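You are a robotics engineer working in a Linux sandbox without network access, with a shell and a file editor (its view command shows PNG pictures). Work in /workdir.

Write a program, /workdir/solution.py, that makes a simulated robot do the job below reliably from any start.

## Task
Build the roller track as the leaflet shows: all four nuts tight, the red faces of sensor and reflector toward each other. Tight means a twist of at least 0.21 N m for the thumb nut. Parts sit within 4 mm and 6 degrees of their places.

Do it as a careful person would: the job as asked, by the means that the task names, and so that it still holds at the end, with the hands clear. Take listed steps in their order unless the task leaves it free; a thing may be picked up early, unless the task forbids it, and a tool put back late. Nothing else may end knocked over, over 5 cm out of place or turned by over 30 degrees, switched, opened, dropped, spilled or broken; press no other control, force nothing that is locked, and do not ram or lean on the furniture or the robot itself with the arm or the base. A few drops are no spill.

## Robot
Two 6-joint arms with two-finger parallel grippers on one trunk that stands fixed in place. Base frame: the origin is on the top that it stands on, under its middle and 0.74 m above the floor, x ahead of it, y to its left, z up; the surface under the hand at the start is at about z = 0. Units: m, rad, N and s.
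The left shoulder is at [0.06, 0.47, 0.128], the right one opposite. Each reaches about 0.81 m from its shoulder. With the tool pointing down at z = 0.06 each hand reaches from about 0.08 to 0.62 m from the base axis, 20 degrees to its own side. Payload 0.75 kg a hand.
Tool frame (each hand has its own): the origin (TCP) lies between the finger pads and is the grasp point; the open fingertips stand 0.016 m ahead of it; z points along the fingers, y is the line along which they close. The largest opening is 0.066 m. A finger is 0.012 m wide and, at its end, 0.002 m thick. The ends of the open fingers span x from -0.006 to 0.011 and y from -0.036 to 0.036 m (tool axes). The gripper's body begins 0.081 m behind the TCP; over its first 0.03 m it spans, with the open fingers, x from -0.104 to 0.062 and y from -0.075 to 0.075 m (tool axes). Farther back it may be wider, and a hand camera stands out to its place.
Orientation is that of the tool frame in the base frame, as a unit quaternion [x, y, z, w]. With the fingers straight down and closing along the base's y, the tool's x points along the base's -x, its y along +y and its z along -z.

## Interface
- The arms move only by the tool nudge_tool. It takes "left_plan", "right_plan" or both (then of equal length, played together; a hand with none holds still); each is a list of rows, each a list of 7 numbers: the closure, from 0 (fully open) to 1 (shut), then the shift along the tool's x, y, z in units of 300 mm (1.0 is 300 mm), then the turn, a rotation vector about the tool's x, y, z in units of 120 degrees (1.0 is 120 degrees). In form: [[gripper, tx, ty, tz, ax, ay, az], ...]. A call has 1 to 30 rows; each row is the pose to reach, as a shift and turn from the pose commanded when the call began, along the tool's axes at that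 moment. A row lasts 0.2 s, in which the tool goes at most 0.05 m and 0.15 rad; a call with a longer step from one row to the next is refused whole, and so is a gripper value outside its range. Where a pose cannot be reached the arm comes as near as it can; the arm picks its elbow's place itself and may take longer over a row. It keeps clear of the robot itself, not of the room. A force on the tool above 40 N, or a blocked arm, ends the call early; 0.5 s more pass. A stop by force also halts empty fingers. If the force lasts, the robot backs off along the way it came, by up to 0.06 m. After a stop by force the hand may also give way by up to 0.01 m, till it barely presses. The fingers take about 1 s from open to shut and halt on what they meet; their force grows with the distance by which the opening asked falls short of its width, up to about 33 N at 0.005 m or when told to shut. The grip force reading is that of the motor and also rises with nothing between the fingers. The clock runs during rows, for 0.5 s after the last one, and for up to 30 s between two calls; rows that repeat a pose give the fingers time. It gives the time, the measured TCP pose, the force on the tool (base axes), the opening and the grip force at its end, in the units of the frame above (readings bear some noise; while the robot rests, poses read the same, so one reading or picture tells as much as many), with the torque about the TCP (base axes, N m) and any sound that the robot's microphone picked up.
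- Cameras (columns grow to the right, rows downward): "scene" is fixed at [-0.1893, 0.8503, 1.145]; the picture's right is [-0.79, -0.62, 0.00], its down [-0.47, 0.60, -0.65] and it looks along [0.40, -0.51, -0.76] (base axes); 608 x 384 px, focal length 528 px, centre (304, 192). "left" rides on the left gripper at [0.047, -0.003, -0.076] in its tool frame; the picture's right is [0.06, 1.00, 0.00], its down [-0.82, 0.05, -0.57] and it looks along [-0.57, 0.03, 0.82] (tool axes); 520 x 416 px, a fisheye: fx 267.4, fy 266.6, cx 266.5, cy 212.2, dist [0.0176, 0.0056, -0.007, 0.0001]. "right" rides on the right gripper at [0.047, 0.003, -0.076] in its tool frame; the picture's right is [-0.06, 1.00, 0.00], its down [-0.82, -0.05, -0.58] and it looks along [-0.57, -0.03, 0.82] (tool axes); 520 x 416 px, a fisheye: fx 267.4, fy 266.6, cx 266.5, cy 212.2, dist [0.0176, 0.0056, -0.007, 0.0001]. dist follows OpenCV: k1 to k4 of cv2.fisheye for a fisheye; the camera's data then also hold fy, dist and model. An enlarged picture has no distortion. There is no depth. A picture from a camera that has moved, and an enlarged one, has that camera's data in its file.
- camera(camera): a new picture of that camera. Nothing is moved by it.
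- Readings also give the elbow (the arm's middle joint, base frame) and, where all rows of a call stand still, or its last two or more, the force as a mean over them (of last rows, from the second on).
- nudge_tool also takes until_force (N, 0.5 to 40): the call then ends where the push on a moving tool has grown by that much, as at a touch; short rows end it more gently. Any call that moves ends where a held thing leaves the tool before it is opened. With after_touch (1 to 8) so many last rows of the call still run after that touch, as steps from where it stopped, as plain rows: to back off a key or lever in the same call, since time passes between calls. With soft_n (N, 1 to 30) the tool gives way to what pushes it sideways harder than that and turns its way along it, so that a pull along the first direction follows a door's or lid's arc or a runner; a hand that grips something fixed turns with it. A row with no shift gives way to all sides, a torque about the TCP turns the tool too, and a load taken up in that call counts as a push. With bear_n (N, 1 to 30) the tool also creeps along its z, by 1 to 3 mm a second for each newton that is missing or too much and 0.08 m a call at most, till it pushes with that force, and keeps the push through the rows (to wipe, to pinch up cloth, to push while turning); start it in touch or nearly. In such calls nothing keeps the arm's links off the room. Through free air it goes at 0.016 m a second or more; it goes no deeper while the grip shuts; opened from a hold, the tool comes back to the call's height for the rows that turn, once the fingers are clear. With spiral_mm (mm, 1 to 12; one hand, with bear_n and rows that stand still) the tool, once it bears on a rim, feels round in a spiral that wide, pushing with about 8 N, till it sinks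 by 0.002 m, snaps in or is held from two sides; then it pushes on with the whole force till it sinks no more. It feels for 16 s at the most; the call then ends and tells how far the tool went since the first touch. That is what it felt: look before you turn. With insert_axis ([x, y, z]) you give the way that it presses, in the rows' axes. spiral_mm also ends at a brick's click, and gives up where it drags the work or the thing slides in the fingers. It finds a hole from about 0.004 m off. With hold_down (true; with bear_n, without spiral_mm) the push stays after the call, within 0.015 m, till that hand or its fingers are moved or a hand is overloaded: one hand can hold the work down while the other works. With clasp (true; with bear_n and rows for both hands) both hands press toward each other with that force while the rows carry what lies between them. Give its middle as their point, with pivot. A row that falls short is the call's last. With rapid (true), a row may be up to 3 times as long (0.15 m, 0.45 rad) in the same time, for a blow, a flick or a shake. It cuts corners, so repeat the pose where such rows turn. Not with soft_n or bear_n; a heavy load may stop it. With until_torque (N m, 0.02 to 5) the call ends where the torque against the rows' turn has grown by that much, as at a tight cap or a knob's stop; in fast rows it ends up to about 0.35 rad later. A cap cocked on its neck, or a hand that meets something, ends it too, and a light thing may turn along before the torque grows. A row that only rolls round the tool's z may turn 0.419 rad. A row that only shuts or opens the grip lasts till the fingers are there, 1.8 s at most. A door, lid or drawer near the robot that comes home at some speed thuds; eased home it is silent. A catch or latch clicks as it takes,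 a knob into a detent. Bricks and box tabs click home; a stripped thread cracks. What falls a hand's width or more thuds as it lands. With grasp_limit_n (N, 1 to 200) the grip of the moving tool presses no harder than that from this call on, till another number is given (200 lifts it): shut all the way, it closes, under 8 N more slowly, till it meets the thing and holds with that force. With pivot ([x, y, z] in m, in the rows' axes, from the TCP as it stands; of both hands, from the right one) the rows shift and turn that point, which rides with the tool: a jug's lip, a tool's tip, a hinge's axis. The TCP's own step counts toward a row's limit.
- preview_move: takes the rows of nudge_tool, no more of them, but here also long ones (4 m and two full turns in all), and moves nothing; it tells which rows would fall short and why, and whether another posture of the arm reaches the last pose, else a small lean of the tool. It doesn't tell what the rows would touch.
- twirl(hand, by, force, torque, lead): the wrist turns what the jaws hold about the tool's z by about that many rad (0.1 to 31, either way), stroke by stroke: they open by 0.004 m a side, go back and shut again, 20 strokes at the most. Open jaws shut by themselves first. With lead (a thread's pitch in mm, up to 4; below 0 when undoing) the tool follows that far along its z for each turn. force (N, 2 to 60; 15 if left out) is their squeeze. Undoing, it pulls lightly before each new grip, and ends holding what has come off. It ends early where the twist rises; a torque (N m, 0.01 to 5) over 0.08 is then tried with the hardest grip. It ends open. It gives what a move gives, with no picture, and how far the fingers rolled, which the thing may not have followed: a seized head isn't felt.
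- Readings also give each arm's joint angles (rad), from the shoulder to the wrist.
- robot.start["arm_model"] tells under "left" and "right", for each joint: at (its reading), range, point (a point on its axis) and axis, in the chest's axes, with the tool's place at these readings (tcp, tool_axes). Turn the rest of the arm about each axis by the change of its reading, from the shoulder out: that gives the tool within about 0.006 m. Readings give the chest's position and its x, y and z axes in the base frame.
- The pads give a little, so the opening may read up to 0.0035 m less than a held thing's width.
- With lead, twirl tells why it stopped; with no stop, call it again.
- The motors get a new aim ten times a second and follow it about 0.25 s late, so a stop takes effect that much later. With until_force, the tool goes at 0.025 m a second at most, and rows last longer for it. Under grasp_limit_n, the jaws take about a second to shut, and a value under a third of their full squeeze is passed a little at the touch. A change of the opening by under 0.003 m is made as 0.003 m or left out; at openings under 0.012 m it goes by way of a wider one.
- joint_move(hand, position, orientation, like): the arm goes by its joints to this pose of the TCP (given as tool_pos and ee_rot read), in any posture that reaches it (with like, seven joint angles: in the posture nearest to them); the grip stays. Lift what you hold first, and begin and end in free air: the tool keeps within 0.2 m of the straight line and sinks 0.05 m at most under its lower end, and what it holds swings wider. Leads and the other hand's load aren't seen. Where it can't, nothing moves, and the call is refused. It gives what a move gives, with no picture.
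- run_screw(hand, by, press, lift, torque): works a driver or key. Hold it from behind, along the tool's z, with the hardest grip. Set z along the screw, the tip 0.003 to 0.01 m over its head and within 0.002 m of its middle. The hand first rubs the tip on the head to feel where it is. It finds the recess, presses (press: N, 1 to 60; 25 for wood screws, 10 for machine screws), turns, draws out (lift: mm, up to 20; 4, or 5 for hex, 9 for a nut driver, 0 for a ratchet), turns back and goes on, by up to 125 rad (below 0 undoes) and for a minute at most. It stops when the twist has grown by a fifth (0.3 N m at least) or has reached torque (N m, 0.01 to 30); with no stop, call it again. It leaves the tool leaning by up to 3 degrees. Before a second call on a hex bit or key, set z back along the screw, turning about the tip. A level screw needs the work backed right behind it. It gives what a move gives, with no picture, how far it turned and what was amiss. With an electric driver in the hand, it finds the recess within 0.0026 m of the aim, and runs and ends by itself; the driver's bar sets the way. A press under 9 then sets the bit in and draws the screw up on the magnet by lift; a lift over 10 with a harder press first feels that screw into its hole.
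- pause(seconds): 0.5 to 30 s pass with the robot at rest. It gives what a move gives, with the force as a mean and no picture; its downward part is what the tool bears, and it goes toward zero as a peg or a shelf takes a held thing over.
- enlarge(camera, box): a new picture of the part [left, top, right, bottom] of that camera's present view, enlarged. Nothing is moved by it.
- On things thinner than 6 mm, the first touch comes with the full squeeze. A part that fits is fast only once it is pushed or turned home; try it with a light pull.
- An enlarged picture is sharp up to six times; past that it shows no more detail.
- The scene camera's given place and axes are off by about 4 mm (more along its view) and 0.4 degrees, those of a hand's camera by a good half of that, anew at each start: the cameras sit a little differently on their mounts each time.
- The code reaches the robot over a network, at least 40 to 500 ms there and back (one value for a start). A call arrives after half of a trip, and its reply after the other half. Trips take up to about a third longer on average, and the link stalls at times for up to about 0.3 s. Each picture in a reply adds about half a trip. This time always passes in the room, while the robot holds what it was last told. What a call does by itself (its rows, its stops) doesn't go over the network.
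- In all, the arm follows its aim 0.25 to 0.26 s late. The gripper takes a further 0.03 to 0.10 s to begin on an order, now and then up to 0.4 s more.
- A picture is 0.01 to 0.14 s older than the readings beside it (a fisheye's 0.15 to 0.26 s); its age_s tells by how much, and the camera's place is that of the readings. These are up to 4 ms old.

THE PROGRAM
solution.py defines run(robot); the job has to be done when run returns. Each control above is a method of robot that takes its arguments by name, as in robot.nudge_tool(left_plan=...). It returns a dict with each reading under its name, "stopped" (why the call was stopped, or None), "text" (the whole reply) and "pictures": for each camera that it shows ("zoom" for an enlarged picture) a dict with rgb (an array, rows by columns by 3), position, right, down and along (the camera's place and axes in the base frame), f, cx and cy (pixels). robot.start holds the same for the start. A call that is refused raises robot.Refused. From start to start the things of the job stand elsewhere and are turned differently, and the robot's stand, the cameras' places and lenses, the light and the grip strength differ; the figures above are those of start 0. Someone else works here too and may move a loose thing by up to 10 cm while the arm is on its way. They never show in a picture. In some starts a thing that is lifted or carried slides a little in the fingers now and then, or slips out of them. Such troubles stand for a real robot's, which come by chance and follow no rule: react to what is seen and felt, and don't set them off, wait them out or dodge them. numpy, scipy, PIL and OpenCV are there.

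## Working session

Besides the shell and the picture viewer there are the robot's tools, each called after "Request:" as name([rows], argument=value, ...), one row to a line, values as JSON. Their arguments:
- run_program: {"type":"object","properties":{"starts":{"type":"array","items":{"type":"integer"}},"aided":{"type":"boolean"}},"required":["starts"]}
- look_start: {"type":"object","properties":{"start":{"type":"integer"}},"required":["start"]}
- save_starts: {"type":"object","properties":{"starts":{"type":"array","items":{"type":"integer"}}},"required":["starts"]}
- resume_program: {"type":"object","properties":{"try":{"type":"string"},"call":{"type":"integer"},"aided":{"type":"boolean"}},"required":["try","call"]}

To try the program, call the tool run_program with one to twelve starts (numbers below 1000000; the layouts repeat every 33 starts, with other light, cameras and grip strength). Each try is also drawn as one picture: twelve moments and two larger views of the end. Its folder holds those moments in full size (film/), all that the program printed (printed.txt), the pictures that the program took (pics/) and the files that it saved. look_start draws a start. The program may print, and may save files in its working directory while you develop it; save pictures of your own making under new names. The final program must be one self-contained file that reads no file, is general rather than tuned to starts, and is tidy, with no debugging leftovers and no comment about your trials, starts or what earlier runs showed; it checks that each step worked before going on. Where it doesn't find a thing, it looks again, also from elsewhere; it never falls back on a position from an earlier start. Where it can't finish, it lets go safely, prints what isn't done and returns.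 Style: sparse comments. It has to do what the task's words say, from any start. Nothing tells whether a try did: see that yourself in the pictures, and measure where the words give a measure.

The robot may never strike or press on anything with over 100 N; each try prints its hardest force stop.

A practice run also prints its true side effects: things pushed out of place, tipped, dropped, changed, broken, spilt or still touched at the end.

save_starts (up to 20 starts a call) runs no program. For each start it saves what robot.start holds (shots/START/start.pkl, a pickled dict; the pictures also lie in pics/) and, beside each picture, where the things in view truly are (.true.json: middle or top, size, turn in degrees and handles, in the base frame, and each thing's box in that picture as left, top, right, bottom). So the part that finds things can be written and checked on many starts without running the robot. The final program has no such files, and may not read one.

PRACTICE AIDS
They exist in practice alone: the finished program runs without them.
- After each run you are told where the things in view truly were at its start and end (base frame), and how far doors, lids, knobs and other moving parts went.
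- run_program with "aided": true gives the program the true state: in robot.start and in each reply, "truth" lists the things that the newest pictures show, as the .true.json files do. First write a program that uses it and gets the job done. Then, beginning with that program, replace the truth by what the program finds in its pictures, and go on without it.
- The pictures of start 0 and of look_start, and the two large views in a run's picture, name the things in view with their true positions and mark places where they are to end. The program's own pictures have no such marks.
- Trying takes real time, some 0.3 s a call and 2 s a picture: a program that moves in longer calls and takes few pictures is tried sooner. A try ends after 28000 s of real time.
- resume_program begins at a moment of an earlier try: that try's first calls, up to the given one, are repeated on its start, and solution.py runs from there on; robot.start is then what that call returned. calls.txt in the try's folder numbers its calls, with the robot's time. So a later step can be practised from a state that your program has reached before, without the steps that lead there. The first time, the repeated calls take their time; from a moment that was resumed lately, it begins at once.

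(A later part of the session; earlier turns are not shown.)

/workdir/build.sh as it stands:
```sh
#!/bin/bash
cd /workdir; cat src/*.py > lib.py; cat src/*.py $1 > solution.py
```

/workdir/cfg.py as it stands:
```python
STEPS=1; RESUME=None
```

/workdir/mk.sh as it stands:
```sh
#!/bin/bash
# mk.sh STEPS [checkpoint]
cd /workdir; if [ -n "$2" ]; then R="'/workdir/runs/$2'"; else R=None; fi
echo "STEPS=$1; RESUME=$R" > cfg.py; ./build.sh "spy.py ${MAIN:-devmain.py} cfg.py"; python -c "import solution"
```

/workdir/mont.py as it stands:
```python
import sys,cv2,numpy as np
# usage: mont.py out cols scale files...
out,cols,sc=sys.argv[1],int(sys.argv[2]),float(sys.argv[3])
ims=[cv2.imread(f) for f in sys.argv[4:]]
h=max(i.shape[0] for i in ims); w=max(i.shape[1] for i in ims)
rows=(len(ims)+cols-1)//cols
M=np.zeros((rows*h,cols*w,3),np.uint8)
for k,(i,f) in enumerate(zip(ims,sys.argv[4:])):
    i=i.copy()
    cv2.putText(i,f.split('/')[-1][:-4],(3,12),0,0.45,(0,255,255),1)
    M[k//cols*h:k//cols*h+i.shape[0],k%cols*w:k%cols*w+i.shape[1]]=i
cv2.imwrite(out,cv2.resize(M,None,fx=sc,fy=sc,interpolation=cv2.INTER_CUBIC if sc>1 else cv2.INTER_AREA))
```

Request:
run_program(starts=[104,106,32,107,109,111,112,113,114,115,116,117])

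```text
start 104: the program ran to its end; ended at 2966 s after 1200 calls; force stops 1, the hardest at 40 N; side effects: none; picture: runs/052_start104/film.png
truly, at the start (base frame, m): slotted rail middle [0.357, 0.042, 0.02], turned 4.0 degrees; guide strip middle [0.36, 0.179, 0.008], turned -178.0 degrees; slotted rail middle [0.393, 0.102, 0.02], turned -2.0 degrees; guide strip middle [0.197, 0.273, 0.008], turned -11.0 degrees; plain roller middle [0.308, -0.558, 0.024], turned -97.0 degrees; plain roller middle [0.309, -0.712, 0.014], turned 66.0 degrees; plain roller middle [0.275, -0.128, 0.026], turned 123.0 degrees; brake roller middle [0.319, -0.463, 0.024], turned -97.0 degrees; plain roller middle [0.367, -0.266, 0.026], turned 103.0 degrees; light sensor middle [0.38, 0.271, 0.038], turned -107.0 degrees; reflector middle [0.657, 0.197, 0.038], turned 87.0 degrees; end stop middle [0.479, 0.275, 0.031], turned 141.0 degrees; thumb nut middle [0.485, -0.615, 0.009], turned 125.0 degrees; lip balm tub middle [0.35, 0.378, 0.042], turned -90.0 degrees; lip balm tub middle [0.284, 0.378, 0.042], turned -99.0 degrees; lip balm tub middle [0.416, 0.378, 0.042], turned -81.0 degrees
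truly, at the end (base frame, m): slotted rail middle [0.438, -0.152, 0.032], turned 90.0 degrees; guide strip middle [0.261, -0.152, 0.06], turned 90.0 degrees; slotted rail middle [0.262, -0.152, 0.032], turned -90.0 degrees; guide strip middle [0.438, -0.153, 0.06], turned -90.0 degrees; plain roller middle [0.349, -0.057, 0.042], turned -90.0 degrees; plain roller middle [0.349, -0.104, 0.042], turned -90.0 degrees; plain roller middle [0.35, -0.153, 0.042], turned 90.0 degrees; brake roller middle [0.35, -0.201, 0.042], turned 90.0 degrees; plain roller middle [0.35, -0.248, 0.042], turned 90.0 degrees; light sensor middle [0.438, -0.331, 0.05], turned -90.0 degrees; reflector middle [0.262, -0.33, 0.05], turned -90.0 degrees; end stop middle [0.35, -0.359, 0.043], turned 90.0 degrees; thumb nut middle [0.438, -0.277, 0.077], turned 73.0 degrees; thumb nut middle [0.438, -0.027, 0.077], turned -111.0 degrees; thumb nut middle [0.262, -0.027, 0.077], turned -47.0 degrees; thumb nut middle [0.262, -0.277, 0.077], turned 76.0 degrees
The roller track is built.

start 106: the program ran to its end; ended at 2733 s after 1100 calls; force stops 0; side effects: none; picture: runs/052_start106/film.png
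truly, at the start (base frame, m): slotted rail middle [0.346, 0.017, 0.02], turned -3.0 degrees; guide strip middle [0.377, 0.144, 0.008], turned 5.0 degrees; slotted rail middle [0.273, 0.087, 0.02], turned 3.0 degrees; guide strip middle [0.352, 0.227, 0.008], turned 4.0 degrees; plain roller middle [0.327, -0.555, 0.024], turned -93.0 degrees; plain roller middle [0.617, -0.621, 0.014], turned 16.0 degrees; plain roller middle [0.288, -0.183, 0.026], turned -133.0 degrees; brake roller middle [0.332, -0.459, 0.024], turned -93.0 degrees; plain roller middle [0.329, -0.507, 0.024], turned -93.0 degrees; light sensor middle [0.476, -0.124, 0.038], turned 141.0 degrees; reflector middle [0.637, 0.087, 0.038], turned -22.0 degrees; end stop middle [0.122, 0.261, 0.031], turned -17.0 degrees; thumb nut middle [0.486, -0.632, 0.009], turned -41.0 degrees; thumb nut middle [0.131, -0.295, 0.009], turned -83.0 degrees; thumb nut middle [0.508, -0.701, 0.009], turned -5.0 degrees; thumb nut middle [0.473, -0.526, 0.009], turned -80.0 degrees
truly, at the end (base frame, m): slotted rail middle [0.438, -0.152, 0.032], turned 90.0 degrees; guide strip middle [0.439, -0.152, 0.06], turned 90.0 degrees; slotted rail middle [0.262, -0.153, 0.032], turned -90.0 degrees; guide strip middle [0.262, -0.152, 0.06], turned 90.0 degrees; plain roller middle [0.348, -0.057, 0.042], turned -90.0 degrees; plain roller middle [0.35, -0.248, 0.042], turned -90.0 degrees; plain roller middle [0.351, -0.153, 0.042], turned -90.0 degrees; brake roller middle [0.351, -0.2, 0.042], turned 90.0 degrees; plain roller middle [0.349, -0.104, 0.042], turned 90.0 degrees; light sensor middle [0.438, -0.33, 0.05], turned -90.0 degrees; reflector middle [0.262, -0.331, 0.05], turned -90.0 degrees; end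 stop middle [0.351, -0.36, 0.043], turned -90.0 degrees; thumb nut middle [0.438, -0.277, 0.077], turned -43.0 degrees; thumb nut middle [0.262, -0.277, 0.077], turned -47.0 degrees; thumb nut middle [0.262, -0.027, 0.077], turned 12.0 degrees; thumb nut middle [0.438, -0.027, 0.077], turned -46.0 degrees
The roller track is built.

start 32: the program ran to its end; ended at 2399 s after 1208 calls; force stops 0; side effects: none; picture: runs/052_start32/film.png
truly, at the start (base frame, m): slotted rail middle [0.218, 0.266, 0.02], turned 2.0 degrees; guide strip middle [0.31, 0.393, 0.008], turned 9.0 degrees; slotted rail middle [0.372, 0.321, 0.02], turned -5.0 degrees; guide strip middle [0.307, 0.484, 0.008], turned -3.0 degrees; plain roller middle [0.165, -0.136, 0.022], turned 118.0 degrees; plain roller middle [0.301, -0.389, 0.024], turned -93.0 degrees; plain roller middle [0.327, 0.081, 0.026], turned -177.0 degrees; brake roller middle [0.198, 0.1, 0.026], turned 118.0 degrees; plain roller middle [0.306, -0.293, 0.024], turned -93.0 degrees; light sensor middle [0.595, 0.434, 0.038], turned -119.0 degrees; reflector middle [0.556, 0.344, 0.038], turned -58.0 degrees; end stop middle [0.414, 0.542, 0.031], turned 75.0 degrees; thumb nut middle [0.594, -0.286, 0.009], turned -109.0 degrees; thumb nut middle [0.453, -0.23, 0.009], turned -105.0 degrees; thumb nut middle [0.423, -0.483, 0.009], turned -6.0 degrees; thumb nut middle [0.269, -0.457, 0.009], turned 11.0 degrees
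truly, at the end (base frame, m): slotted rail middle [0.212, 0.097, 0.032], turned -90.0 degrees; guide strip middle [0.212, 0.097, 0.06], turned -90.0 degrees; slotted rail middle [0.388, 0.097, 0.032], turned 90.0 degrees; guide strip middle [0.388, 0.097, 0.06], turned 90.0 degrees; plain roller middle [0.301, 0.145, 0.042], turned 90.0 degrees; plain roller middle [0.3, 0.002, 0.042], turned -90.0 degrees; plain roller middle [0.301, 0.194, 0.042], turned 90.0 degrees; brake roller middle [0.299, 0.05, 0.042], turned -90.0 degrees; plain roller middle [0.299, 0.098, 0.042], turned -90.0 degrees; light sensor middle [0.388, -0.081, 0.05], turned -90.0 degrees; reflector middle [0.212, -0.08, 0.05], turned -89.0 degrees; end stop middle [0.3, -0.11, 0.043], turned -90.0 degrees; thumb nut middle [0.212, -0.028, 0.077], turned -77.0 degrees; thumb nut middle [0.212, 0.223, 0.077], turned 153.0 degrees; thumb nut middle [0.388, -0.028, 0.077], turned -170.0 degrees; thumb nut middle [0.388, 0.222, 0.077], turned -88.0 degrees
The roller track is built.

start 107: the program ran to its end; ended at 2695 s after 1164 calls; force stops 0; side effects: none; picture: runs/052_start107/film.png
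truly, at the start (base frame, m): slotted rail middle [0.403, 0.252, 0.02], turned 178.0 degrees; guide strip middle [0.403, 0.358, 0.008], turned -1.0 degrees; slotted rail middle [0.372, 0.303, 0.02], turned 0.0 degrees; guide strip middle [0.382, 0.413, 0.008], turned 4.0 degrees; plain roller middle [0.305, -0.364, 0.024], turned -94.0 degrees; plain roller middle [0.302, -0.411, 0.024], turned -94.0 degrees; plain roller middle [0.331, -0.047, 0.026], turned 167.0 degrees; brake roller middle [0.334, -0.23, 0.02], turned 124.0 degrees; plain roller middle [0.328, -0.52, 0.014], turned -128.0 degrees; light sensor middle [0.492, 0.47, 0.038], turned 133.0 degrees; reflector middle [0.505, 0.546, 0.038], turned -76.0 degrees; end stop middle [0.223, 0.472, 0.031], turned -78.0 degrees; thumb nut middle [0.538, -0.268, 0.009], turned -65.0 degrees; thumb nut middle [0.634, -0.268, 0.009], turned -71.0 degrees; thumb nut middle [0.464, -0.267, 0.009], turned -20.0 degrees; thumb nut middle [0.471, -0.441, 0.009], turned -106.0 degrees
truly, at the end (base frame, m): slotted rail middle [0.437, 0.048, 0.032], turned 90.0 degrees; guide strip middle [0.438, 0.047, 0.06], turned 90.0 degrees; slotted rail middle [0.262, 0.047, 0.032], turned -90.0 degrees; guide strip middle [0.262, 0.047, 0.06], turned -90.0 degrees; plain roller middle [0.348, -0.049, 0.042], turned -90.0 degrees; plain roller middle [0.349, 0.047, 0.042], turned -90.0 degrees; plain roller middle [0.351, 0.143, 0.042], turned 90.0 degrees; brake roller middle [0.349, 0.0, 0.042], turned 90.0 degrees; plain roller middle [0.35, 0.096, 0.042], turned -90.0 degrees; light sensor middle [0.438, -0.131, 0.05], turned -90.0 degrees; reflector middle [0.262, -0.131, 0.05], turned -90.0 degrees; end stop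 middle [0.35, -0.159, 0.043], turned -90.0 degrees; thumb nut middle [0.262, 0.173, 0.077], turned -140.0 degrees; thumb nut middle [0.262, -0.077, 0.077], turned -108.0 degrees; thumb nut middle [0.438, 0.173, 0.077], turned -76.0 degrees; thumb nut middle [0.438, -0.077, 0.077], turned -49.0 degrees
The roller track is built.

start 109: the program ran to its end; ended at 2624 s after 1311 calls; force stops 0; side effects: none; picture: runs/052_start109/film.png
truly, at the start (base frame, m): slotted rail middle [0.297, 0.198, 0.02], turned 2.0 degrees; guide strip middle [0.39, 0.313, 0.008], turned 2.0 degrees; slotted rail middle [0.308, 0.249, 0.02], turned -1.0 degrees; guide strip middle [0.433, 0.356, 0.008], turned 1.0 degrees; plain roller middle [0.613, -0.383, 0.014], turned -150.0 degrees; plain roller middle [0.273, -0.501, 0.024], turned -85.0 degrees; plain roller middle [0.256, -0.31, 0.024], turned -85.0 degrees; brake roller middle [0.351, -0.091, 0.026], turned -50.0 degrees; plain roller middle [0.264, -0.406, 0.024], turned -85.0 degrees; light sensor middle [0.102, 0.293, 0.038], turned 102.0 degrees; reflector middle [0.629, 0.22, 0.038], turned -176.0 degrees; end stop middle [0.326, 0.406, 0.031], turned -87.0 degrees; thumb nut middle [0.294, -0.597, 0.009], turned -162.0 degrees; thumb nut middle [0.471, -0.128, 0.009], turned -129.0 degrees; thumb nut middle [0.458, -0.402, 0.009], turned 36.0 degrees; thumb nut middle [0.497, -0.521, 0.009], turned -24.0 degrees
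truly, at the end (base frame, m): slotted rail middle [0.438, -0.003, 0.032], turned -90.0 degrees; guide strip middle [0.438, -0.003, 0.06], turned 90.0 degrees; slotted rail middle [0.262, -0.003, 0.032], turned -90.0 degrees; guide strip middle [0.262, -0.003, 0.06], turned -90.0 degrees; plain roller middle [0.351, -0.099, 0.042], turned 90.0 degrees; plain roller middle [0.349, 0.045, 0.042], turned -90.0 degrees; plain roller middle [0.35, 0.094, 0.042], turned -90.0 degrees; brake roller middle [0.348, -0.051, 0.042], turned -90.0 degrees; plain roller middle [0.349, -0.003, 0.042], turned -90.0 degrees; light sensor middle [0.438, -0.18, 0.05], turned -90.0 degrees; reflector middle [0.262, -0.18, 0.05], turned -90.0 degrees; end stop middle [0.35, -0.209, 0.043], turned -90.0 degrees; thumb nut middle [0.262, 0.123, 0.077], turned 100.0 degrees; thumb nut middle [0.262, -0.127, 0.077], turned 131.0 degrees; thumb nut middle [0.438, 0.123, 0.077], turned -28.0 degrees; thumb nut middle [0.438, -0.127, 0.077], turned -144.0 degrees
The roller track is built.

start 111: the program ran to its end; ended at 2337 s after 1070 calls; force stops 0; side effects: none; picture: runs/052_start111/film.png
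truly, at the start (base frame, m): slotted rail middle [0.32, 0.223, 0.02], turned -5.0 degrees; guide strip middle [0.35, 0.351, 0.008], turned 2.0 degrees; slotted rail middle [0.42, 0.308, 0.02], turned 1.0 degrees; guide strip middle [0.382, 0.399, 0.008], turned -1.0 degrees; plain roller middle [0.344, -0.409, 0.024], turned -90.0 degrees; plain roller middle [0.344, -0.457, 0.024], turned -90.0 degrees; plain roller middle [0.345, -0.265, 0.024], turned -90.0 degrees; brake roller middle [0.344, -0.313, 0.024], turned -90.0 degrees; plain roller middle [0.335, -0.072, 0.026], turned 149.0 degrees; light sensor middle [0.56, 0.382, 0.038], turned 79.0 degrees; reflector middle [0.218, 0.377, 0.038], turned -138.0 degrees; end stop middle [0.382, 0.458, 0.031], turned 74.0 degrees; thumb nut middle [0.473, -0.276, 0.009], turned -178.0 degrees; thumb nut middle [0.594, -0.325, 0.009], turned 118.0 degrees; thumb nut middle [0.535, -0.436, 0.009], turned 73.0 degrees; thumb nut middle [0.203, -0.523, 0.009], turned -110.0 degrees
truly, at the end (base frame, m): slotted rail middle [0.438, 0.048, 0.032], turned -90.0 degrees; guide strip middle [0.438, 0.047, 0.06], turned 90.0 degrees; slotted rail middle [0.262, 0.047, 0.032], turned -90.0 degrees; guide strip middle [0.262, 0.047, 0.06], turned -90.0 degrees; plain roller middle [0.35, 0.048, 0.042], turned -90.0 degrees; plain roller middle [0.35, -0.048, 0.042], turned -90.0 degrees; plain roller middle [0.35, 0.096, 0.042], turned 90.0 degrees; brake roller middle [0.349, 0.0, 0.042], turned -90.0 degrees; plain roller middle [0.35, 0.143, 0.042], turned 90.0 degrees; light sensor middle [0.438, -0.131, 0.05], turned -90.0 degrees; reflector middle [0.262, -0.131, 0.05], turned -90.0 degrees; end stop middle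 [0.35, -0.159, 0.043], turned -90.0 degrees; thumb nut middle [0.438, 0.173, 0.077], turned -106.0 degrees; thumb nut middle [0.262, -0.077, 0.077], turned 73.0 degrees; thumb nut middle [0.438, -0.077, 0.077], turned 136.0 degrees; thumb nut middle [0.262, 0.173, 0.077], turned 162.0 degrees
The roller track is built.

start 112: the program ran to its end; ended at 2998 s after 1197 calls; force stops 0; side effects: none; picture: runs/052_start112/film.png
truly, at the start (base frame, m): slotted rail middle [0.309, 0.222, 0.02], turned -4.0 degrees; guide strip middle [0.375, 0.354, 0.008], turned -2.0 degrees; slotted rail middle [0.306, 0.298, 0.02], turned -3.0 degrees; guide strip middle [0.651, 0.384, 0.008], turned 106.0 degrees; plain roller middle [0.315, -0.074, 0.026], turned 148.0 degrees; plain roller middle [0.333, -0.435, 0.024], turned -98.0 degrees; plain roller middle [0.359, -0.245, 0.024], turned -98.0 degrees; brake roller middle [0.353, -0.292, 0.024], turned -98.0 degrees; plain roller middle [0.278, -0.53, 0.014], turned 95.0 degrees; light sensor middle [0.425, 0.493, 0.038], turned 75.0 degrees; reflector middle [0.492, 0.161, 0.038], turned -111.0 degrees; end stop middle [0.305, 0.453, 0.031], turned -161.0 degrees; thumb nut middle [0.64, -0.251, 0.009], turned 174.0 degrees; thumb nut middle [0.498, -0.273, 0.009], turned 116.0 degrees; thumb nut middle [0.645, -0.313, 0.009], turned -169.0 degrees; thumb nut middle [0.53, -0.477, 0.009], turned -71.0 degrees
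truly, at the end (base frame, m): slotted rail middle [0.438, 0.048, 0.032], turned -90.0 degrees; guide strip middle [0.438, 0.047, 0.06], turned -90.0 degrees; slotted rail middle [0.262, 0.048, 0.032], turned 90.0 degrees; guide strip middle [0.262, 0.047, 0.06], turned 90.0 degrees; plain roller middle [0.35, 0.143, 0.042], turned 90.0 degrees; plain roller middle [0.349, 0.048, 0.042], turned -90.0 degrees; plain roller middle [0.351, 0.095, 0.042], turned -90.0 degrees; brake roller middle [0.348, 0.0, 0.042], turned -90.0 degrees; plain roller middle [0.349, -0.047, 0.042], turned 90.0 degrees; light sensor middle [0.438, -0.13, 0.05], turned -90.0 degrees; reflector middle [0.262, -0.131, 0.05], turned -90.0 degrees; end stop middle [0.35, -0.16, 0.043], turned 90.0 degrees; thumb nut middle [0.262, -0.077, 0.077], turned 132.0 degrees; thumb nut middle [0.438, 0.173, 0.077], turned 43.0 degrees; thumb nut middle [0.262, 0.173, 0.077], turned 108.0 degrees; thumb nut middle [0.438, -0.077, 0.077], turned -47.0 degrees
The roller track is built.

start 113: the program ran to its end; ended at 2427 s after 1145 calls; force stops 0; side effects: none; picture: runs/052_start113/film.png
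truly, at the start (base frame, m): slotted rail middle [0.367, 0.197, 0.02], turned 4.0 degrees; guide strip middle [0.333, 0.301, 0.008], turned -3.0 degrees; slotted rail middle [0.37, 0.249, 0.02], turned 1.0 degrees; guide strip middle [0.318, 0.376, 0.008], turned 4.0 degrees; plain roller middle [0.375, -0.548, 0.014], turned 84.0 degrees; plain roller middle [0.306, -0.459, 0.024], turned -92.0 degrees; plain roller middle [0.355, -0.032, 0.026], turned 144.0 degrees; brake roller middle [0.312, -0.315, 0.024], turned -92.0 degrees; plain roller middle [0.31, -0.363, 0.024], turned -92.0 degrees; light sensor middle [0.658, 0.251, 0.038], turned 174.0 degrees; reflector middle [0.584, 0.28, 0.038], turned -69.0 degrees; end stop middle [0.533, 0.465, 0.031], turned 7.0 degrees; thumb nut middle [0.591, -0.429, 0.009], turned -56.0 degrees; thumb nut middle [0.484, -0.07, 0.009], turned 156.0 degrees; thumb nut middle [0.449, -0.323, 0.009], turned -163.0 degrees; thumb nut middle [0.568, -0.372, 0.009], turned -102.0 degrees
truly, at the end (base frame, m): slotted rail middle [0.438, -0.003, 0.032], turned -90.0 degrees; guide strip middle [0.262, -0.002, 0.06], turned -90.0 degrees; slotted rail middle [0.262, -0.003, 0.032], turned -90.0 degrees; guide strip middle [0.438, -0.003, 0.06], turned 90.0 degrees; plain roller middle [0.349, -0.003, 0.042], turned 90.0 degrees; plain roller middle [0.348, 0.045, 0.042], turned -90.0 degrees; plain roller middle [0.349, 0.093, 0.042], turned -90.0 degrees; brake roller middle [0.349, -0.05, 0.042], turned 90.0 degrees; plain roller middle [0.349, -0.099, 0.042], turned 90.0 degrees; light sensor middle [0.438, -0.18, 0.05], turned -90.0 degrees; reflector middle [0.262, -0.181, 0.05], turned -89.0 degrees; end stop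 middle [0.35, -0.209, 0.043], turned -90.0 degrees; thumb nut middle [0.438, -0.127, 0.077], turned -47.0 degrees; thumb nut middle [0.438, 0.123, 0.077], turned -50.0 degrees; thumb nut middle [0.262, 0.123, 0.077], turned 104.0 degrees; thumb nut middle [0.262, -0.128, 0.077], turned 163.0 degrees
The roller track is built.

start 114: the program ran to its end; ended at 2370 s after 1083 calls; force stops 0; side effects: none; picture: runs/052_start114/film.png
truly, at the start (base frame, m): slotted rail middle [0.327, 0.233, 0.02], turned 2.0 degrees; guide strip middle [0.34, 0.333, 0.008], turned 0.0 degrees; slotted rail middle [0.317, 0.291, 0.02], turned 3.0 degrees; guide strip middle [0.328, 0.393, 0.008], turned 3.0 degrees; plain roller middle [0.286, -0.37, 0.024], turned -101.0 degrees; plain roller middle [0.277, -0.417, 0.024], turned -101.0 degrees; plain roller middle [0.45, 0.081, 0.026], turned -32.0 degrees; brake roller middle [0.305, -0.542, 0.014], turned -83.0 degrees; plain roller middle [0.294, -0.322, 0.024], turned -101.0 degrees; light sensor middle [0.523, 0.547, 0.038], turned 154.0 degrees; reflector middle [0.531, 0.471, 0.038], turned -60.0 degrees; end stop middle [0.275, 0.477, 0.031], turned -119.0 degrees; thumb nut middle [0.474, -0.115, 0.009], turned -5.0 degrees; thumb nut middle [0.537, -0.292, 0.009], turned -12.0 degrees; thumb nut middle [0.475, -0.47, 0.009], turned -125.0 degrees; thumb nut middle [0.595, -0.464, 0.009], turned -67.0 degrees
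truly, at the end (base frame, m): slotted rail middle [0.438, 0.047, 0.032], turned 90.0 degrees; guide strip middle [0.438, 0.047, 0.06], turned 90.0 degrees; slotted rail middle [0.262, 0.047, 0.032], turned -90.0 degrees; guide strip middle [0.262, 0.047, 0.06], turned -90.0 degrees; plain roller middle [0.348, 0.047, 0.042], turned -90.0 degrees; plain roller middle [0.349, -0.048, 0.042], turned -90.0 degrees; plain roller middle [0.35, 0.144, 0.042], turned -90.0 degrees; brake roller middle [0.349, 0.0, 0.042], turned 90.0 degrees; plain roller middle [0.348, 0.095, 0.042], turned -90.0 degrees; light sensor middle [0.438, -0.13, 0.05], turned -89.0 degrees; reflector middle [0.262, -0.131, 0.05], turned -90.0 degrees; end stop middle [0.35, -0.159, 0.043], turned 90.0 degrees; thumb nut middle [0.438, 0.173, 0.077], turned -76.0 degrees; thumb nut middle [0.438, -0.077, 0.077], turned 70.0 degrees; thumb nut middle [0.262, 0.173, 0.077], turned 163.0 degrees; thumb nut middle [0.262, -0.077, 0.077], turned -14.0 degrees
The roller track is built.

start 115: the program ran to its end; ended at 3241 s after 962 calls; force stops 2, the hardest at 42 N; side effects: none; picture: runs/052_start115/film.png
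truly, at the start (base frame, m): slotted rail middle [0.307, 0.13, 0.02], turned -10.0 degrees; guide strip middle [0.322, 0.247, 0.008], turned 5.0 degrees; slotted rail middle [0.33, 0.197, 0.02], turned 0.0 degrees; guide strip middle [0.286, 0.303, 0.008], turned -3.0 degrees; plain roller middle [0.279, -0.461, 0.024], turned -78.0 degrees; plain roller middle [0.289, -0.508, 0.024], turned -78.0 degrees; plain roller middle [0.274, -0.186, 0.026], turned -43.0 degrees; brake roller middle [0.389, -0.621, 0.014], turned 68.0 degrees; plain roller middle [0.269, -0.414, 0.024], turned -78.0 degrees; light sensor middle [0.517, 0.193, 0.038], turned -180.0 degrees; reflector middle [0.462, 0.353, 0.038], turned -104.0 degrees; end stop middle [0.275, 0.373, 0.031], turned -69.0 degrees; thumb nut middle [0.423, -0.165, 0.009], turned -173.0 degrees; thumb nut middle [0.47, -0.359, 0.009], turned -175.0 degrees; thumb nut middle [0.469, -0.453, 0.009], turned -72.0 degrees; thumb nut middle [0.234, -0.599, 0.009], turned -103.0 degrees
truly, at the end (base frame, m): slotted rail middle [0.388, -0.053, 0.032], turned 90.0 degrees; guide strip middle [0.322, 0.247, 0.008], turned 5.0 degrees; slotted rail middle [0.212, -0.053, 0.032], turned -90.0 degrees; guide strip middle [0.286, 0.303, 0.008], turned -3.0 degrees; plain roller middle [0.279, -0.461, 0.024], turned -78.0 degrees; plain roller middle [0.289, -0.508, 0.024], turned -78.0 degrees; plain roller middle [0.274, -0.186, 0.026], turned -43.0 degrees; brake roller middle [0.389, -0.621, 0.014], turned 68.0 degrees; plain roller middle [0.269, -0.414, 0.024], turned -78.0 degrees; light sensor middle [0.517, 0.193, 0.038], turned -180.0 degrees; reflector middle [0.462, 0.353, 0.038], turned -104.0 degrees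; end stop middle [0.275, 0.373, 0.031], turned -69.0 degrees; thumb nut middle [0.423, -0.165, 0.009], turned -173.0 degrees; thumb nut middle [0.47, -0.359, 0.009], turned -175.0 degrees; thumb nut middle [0.469, -0.453, 0.009], turned -72.0 degrees; thumb nut middle [0.234, -0.599, 0.009], turned -103.0 degrees
Stopping: the left arm fell short
Not done: roller 1, roller 2, roller 3, roller 4, roller 5, far strip, near strip, nut 1, nut 2, nut 3, nut 4, end stop, sensor, reflector

start 116: the program ran to its end; ended at 2400 s after 1121 calls; force stops 0; side effects: none; picture: runs/052_start116/film.png
truly, at the start (base frame, m): slotted rail middle [0.346, 0.266, 0.02], turned 0.0 degrees; guide strip middle [0.345, 0.391, 0.008], turned 2.0 degrees; slotted rail middle [0.49, 0.33, 0.02], turned 9.0 degrees; guide strip middle [0.39, 0.45, 0.008], turned -2.0 degrees; plain roller middle [0.323, -0.318, 0.024], turned -89.0 degrees; plain roller middle [0.323, -0.366, 0.024], turned -89.0 degrees; plain roller middle [0.322, 0.049, 0.026], turned -122.0 degrees; brake roller middle [0.409, -0.457, 0.014], turned 93.0 degrees; plain roller middle [0.357, -0.208, 0.02], turned -28.0 degrees; light sensor middle [0.615, 0.403, 0.038], turned 82.0 degrees; reflector middle [0.625, 0.468, 0.038], turned 10.0 degrees; end stop middle [0.437, 0.53, 0.031], turned 47.0 degrees; thumb nut middle [0.481, -0.251, 0.009], turned -155.0 degrees; thumb nut middle [0.476, 0.152, 0.009], turned 162.0 degrees; thumb nut middle [0.561, -0.297, 0.009], turned -76.0 degrees; thumb nut middle [0.541, -0.217, 0.009], turned -138.0 degrees
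truly, at the end (base frame, m): slotted rail middle [0.262, 0.097, 0.032], turned -90.0 degrees; guide strip middle [0.438, 0.097, 0.06], turned 90.0 degrees; slotted rail middle [0.438, 0.097, 0.032], turned -90.0 degrees; guide strip middle [0.262, 0.097, 0.06], turned 90.0 degrees; plain roller middle [0.349, 0.001, 0.042], turned -90.0 degrees; plain roller middle [0.349, 0.096, 0.042], turned 90.0 degrees; plain roller middle [0.351, 0.145, 0.042], turned 90.0 degrees; brake roller middle [0.348, 0.049, 0.042], turned 90.0 degrees; plain roller middle [0.351, 0.193, 0.042], turned -90.0 degrees; light sensor middle [0.438, -0.081, 0.05], turned -90.0 degrees; reflector middle [0.262, -0.081, 0.05], turned -90.0 degrees; end stop middle [0.35, -0.109, 0.043], turned -89.0 degrees; thumb nut middle [0.262, 0.223, 0.077], turned 103.0 degrees; thumb nut middle [0.438, 0.222, 0.077], turned 103.0 degrees; thumb nut middle [0.438, -0.028, 0.077], turned -53.0 degrees; thumb nut middle [0.262, -0.027, 0.077], turned 133.0 degrees
The roller track is built.

start 117: the program ran to its end; ended at 2526 s after 1273 calls; force stops 0; side effects: none; picture: runs/052_start117/film.png
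truly, at the start (base frame, m): slotted rail middle [0.255, 0.177, 0.02], turned 5.0 degrees; guide strip middle [0.356, 0.305, 0.008], turned -3.0 degrees; slotted rail middle [0.304, 0.248, 0.02], turned -6.0 degrees; guide strip middle [0.33, 0.351, 0.008], turned 0.0 degrees; plain roller middle [0.277, -0.581, 0.014], turned -94.0 degrees; plain roller middle [0.279, -0.473, 0.024], turned -90.0 degrees; plain roller middle [0.312, -0.124, 0.026], turned -74.0 degrees; brake roller middle [0.278, -0.329, 0.024], turned -90.0 degrees; plain roller middle [0.278, -0.377, 0.024], turned -90.0 degrees; light sensor middle [0.62, 0.38, 0.038], turned -143.0 degrees; reflector middle [0.537, 0.255, 0.038], turned 37.0 degrees; end stop middle [0.374, 0.427, 0.031], turned 16.0 degrees; thumb nut middle [0.424, 0.044, 0.009], turned 166.0 degrees; thumb nut middle [0.427, -0.294, 0.009], turned 93.0 degrees; thumb nut middle [0.6, -0.394, 0.009], turned 11.0 degrees; thumb nut middle [0.457, -0.35, 0.009], turned -103.0 degrees
truly, at the end (base frame, m): slotted rail middle [0.388, -0.003, 0.032], turned 90.0 degrees; guide strip middle [0.212, -0.003, 0.06], turned -90.0 degrees; slotted rail middle [0.212, -0.002, 0.032], turned 90.0 degrees; guide strip middle [0.388, -0.003, 0.06], turned -90.0 degrees; plain roller middle [0.298, -0.002, 0.042], turned -90.0 degrees; plain roller middle [0.299, 0.046, 0.042], turned -90.0 degrees; plain roller middle [0.301, 0.094, 0.042], turned -90.0 degrees; brake roller middle [0.298, -0.05, 0.042], turned -90.0 degrees; plain roller middle [0.3, -0.098, 0.042], turned -90.0 degrees; light sensor middle [0.388, -0.18, 0.05], turned -90.0 degrees; reflector middle [0.212, -0.18, 0.05], turned -90.0 degrees; end stop middle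 [0.3, -0.209, 0.043], turned -90.0 degrees; thumb nut middle [0.388, 0.123, 0.077], turned 162.0 degrees; thumb nut middle [0.388, -0.127, 0.077], turned 12.0 degrees; thumb nut middle [0.212, -0.127, 0.077], turned 41.0 degrees; thumb nut middle [0.212, 0.123, 0.077], turned 130.0 degrees
The roller track is built.
```

View /workdir/runs/052_start115/film.png

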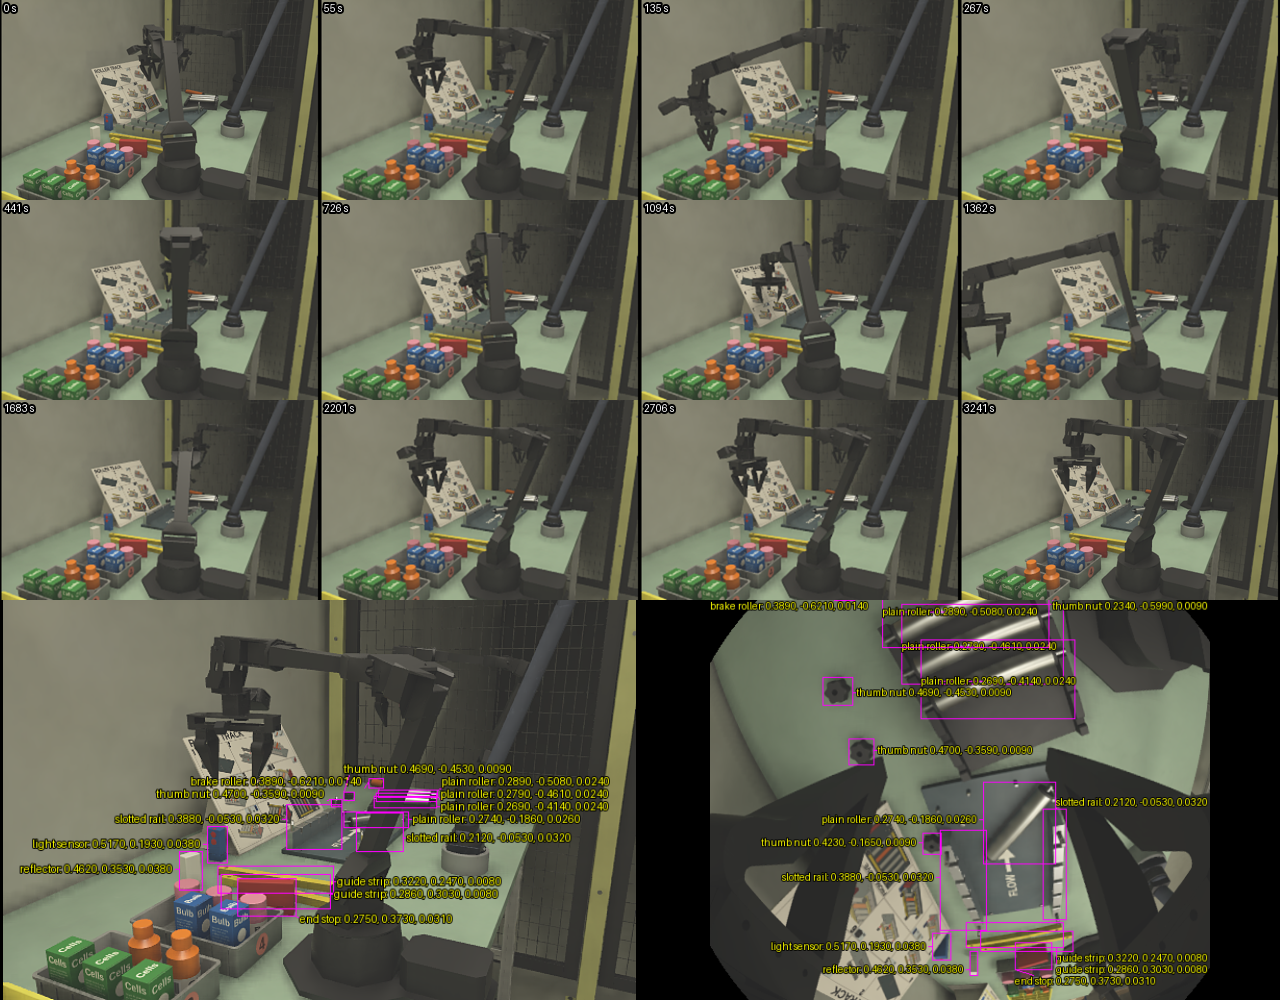

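```bash
cd /workdir; cp solution.py sol_052.py; ls runs/052_start115; ls runs/052_start115/pics | wc -l; ls runs/052_start115/pics | head -30; cat runs/052_start115/printed.txt; awk '{print $1,$2,$4,$5,$6,$7,$8,$9,$10,$11}' runs/052_start115/calls.txt | awk 'NR%25==0' | head -50
```

```text
calls.txt
film
film.png
pics
printed.txt
solution.py
798
000_left.json
000_left.png
000_right.json
000_right.png
000_scene.json
000_scene.png
002_left.json
002_left.png
004_right.json
004_right.png
008_left.json
008_left.png
011_left.json
011_left.png
013_left.json
013_left.png
016_left.json
016_left.png
018_left.json
018_left.png
021_left.json
021_left.png
023_left.json
023_left.png
026_left.json
026_left.png
028_left.json
028_left.png
030_left.json
030_left.png
Stopping: the left arm fell short
Not done: roller 1, roller 2, roller 3, roller 4, roller 5, far strip, near strip, nut 1, nut 2, nut 3, nut 4, end stop, sensor, reflector
25 40.3 camera       
50 79.2 camera       
75 148.5 nudge_tool       
100 224.6 nudge_tool       
125 287.4 nudge_tool       
150 394.1 nudge_tool       
175 476.6 nudge_tool       
200 545.5 nudge_tool       
225 656.5 camera       
250 744.8 nudge_tool       
275 774.0 nudge_tool       
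300 821.5 camera       
325 893.5 camera       
350 963.8 camera       
375 1064.2 camera       
400 1138.5 nudge_tool       
425 1254.5 camera       
450 1330.1 nudge_tool       
475 1418.6 nudge_tool       
500 1514.3 camera       
525 1616.2 nudge_tool       
550 1704.0 camera       
575 1777.4 nudge_tool       
600 1921.0 nudge_tool       
625 1995.8 nudge_tool       
650 2074.8 nudge_tool       
675 2172.9 camera       
700 2274.4 camera       
725 2370.7 camera       
750 2428.2 camera       
775 2528.8 camera       
800 2643.4 nudge_tool       
825 2732.4 camera       
850 2800.9 nudge_tool       
875 2884.0 camera       
900 3016.6 nudge_tool       
925 3091.9 nudge_tool       
950 3168.1 nudge_tool       
```

```bash
cd /workdir && ./mk.sh 3; ls runs/052_start115/pics/*right.png | head -24 | tr '\n' ' '; python mont.py v/a.png 4 0.6 $(ls runs/052_start115/pics/*right.png | sed -n '2,17p')
```

```text
runs/052_start115/pics/000_right.png runs/052_start115/pics/004_right.png runs/052_start115/pics/039_right.png runs/052_start115/pics/042_right.png runs/052_start115/pics/044_right.png runs/052_start115/pics/047_right.png runs/052_start115/pics/049_right.png runs/052_start115/pics/052_right.png runs/052_start115/pics/054_right.png runs/052_start115/pics/057_right.png runs/052_start115/pics/059_right.png runs/052_start115/pics/062_right.png runs/052_start115/pics/064_right.png runs/052_start115/pics/066_right.png 
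```

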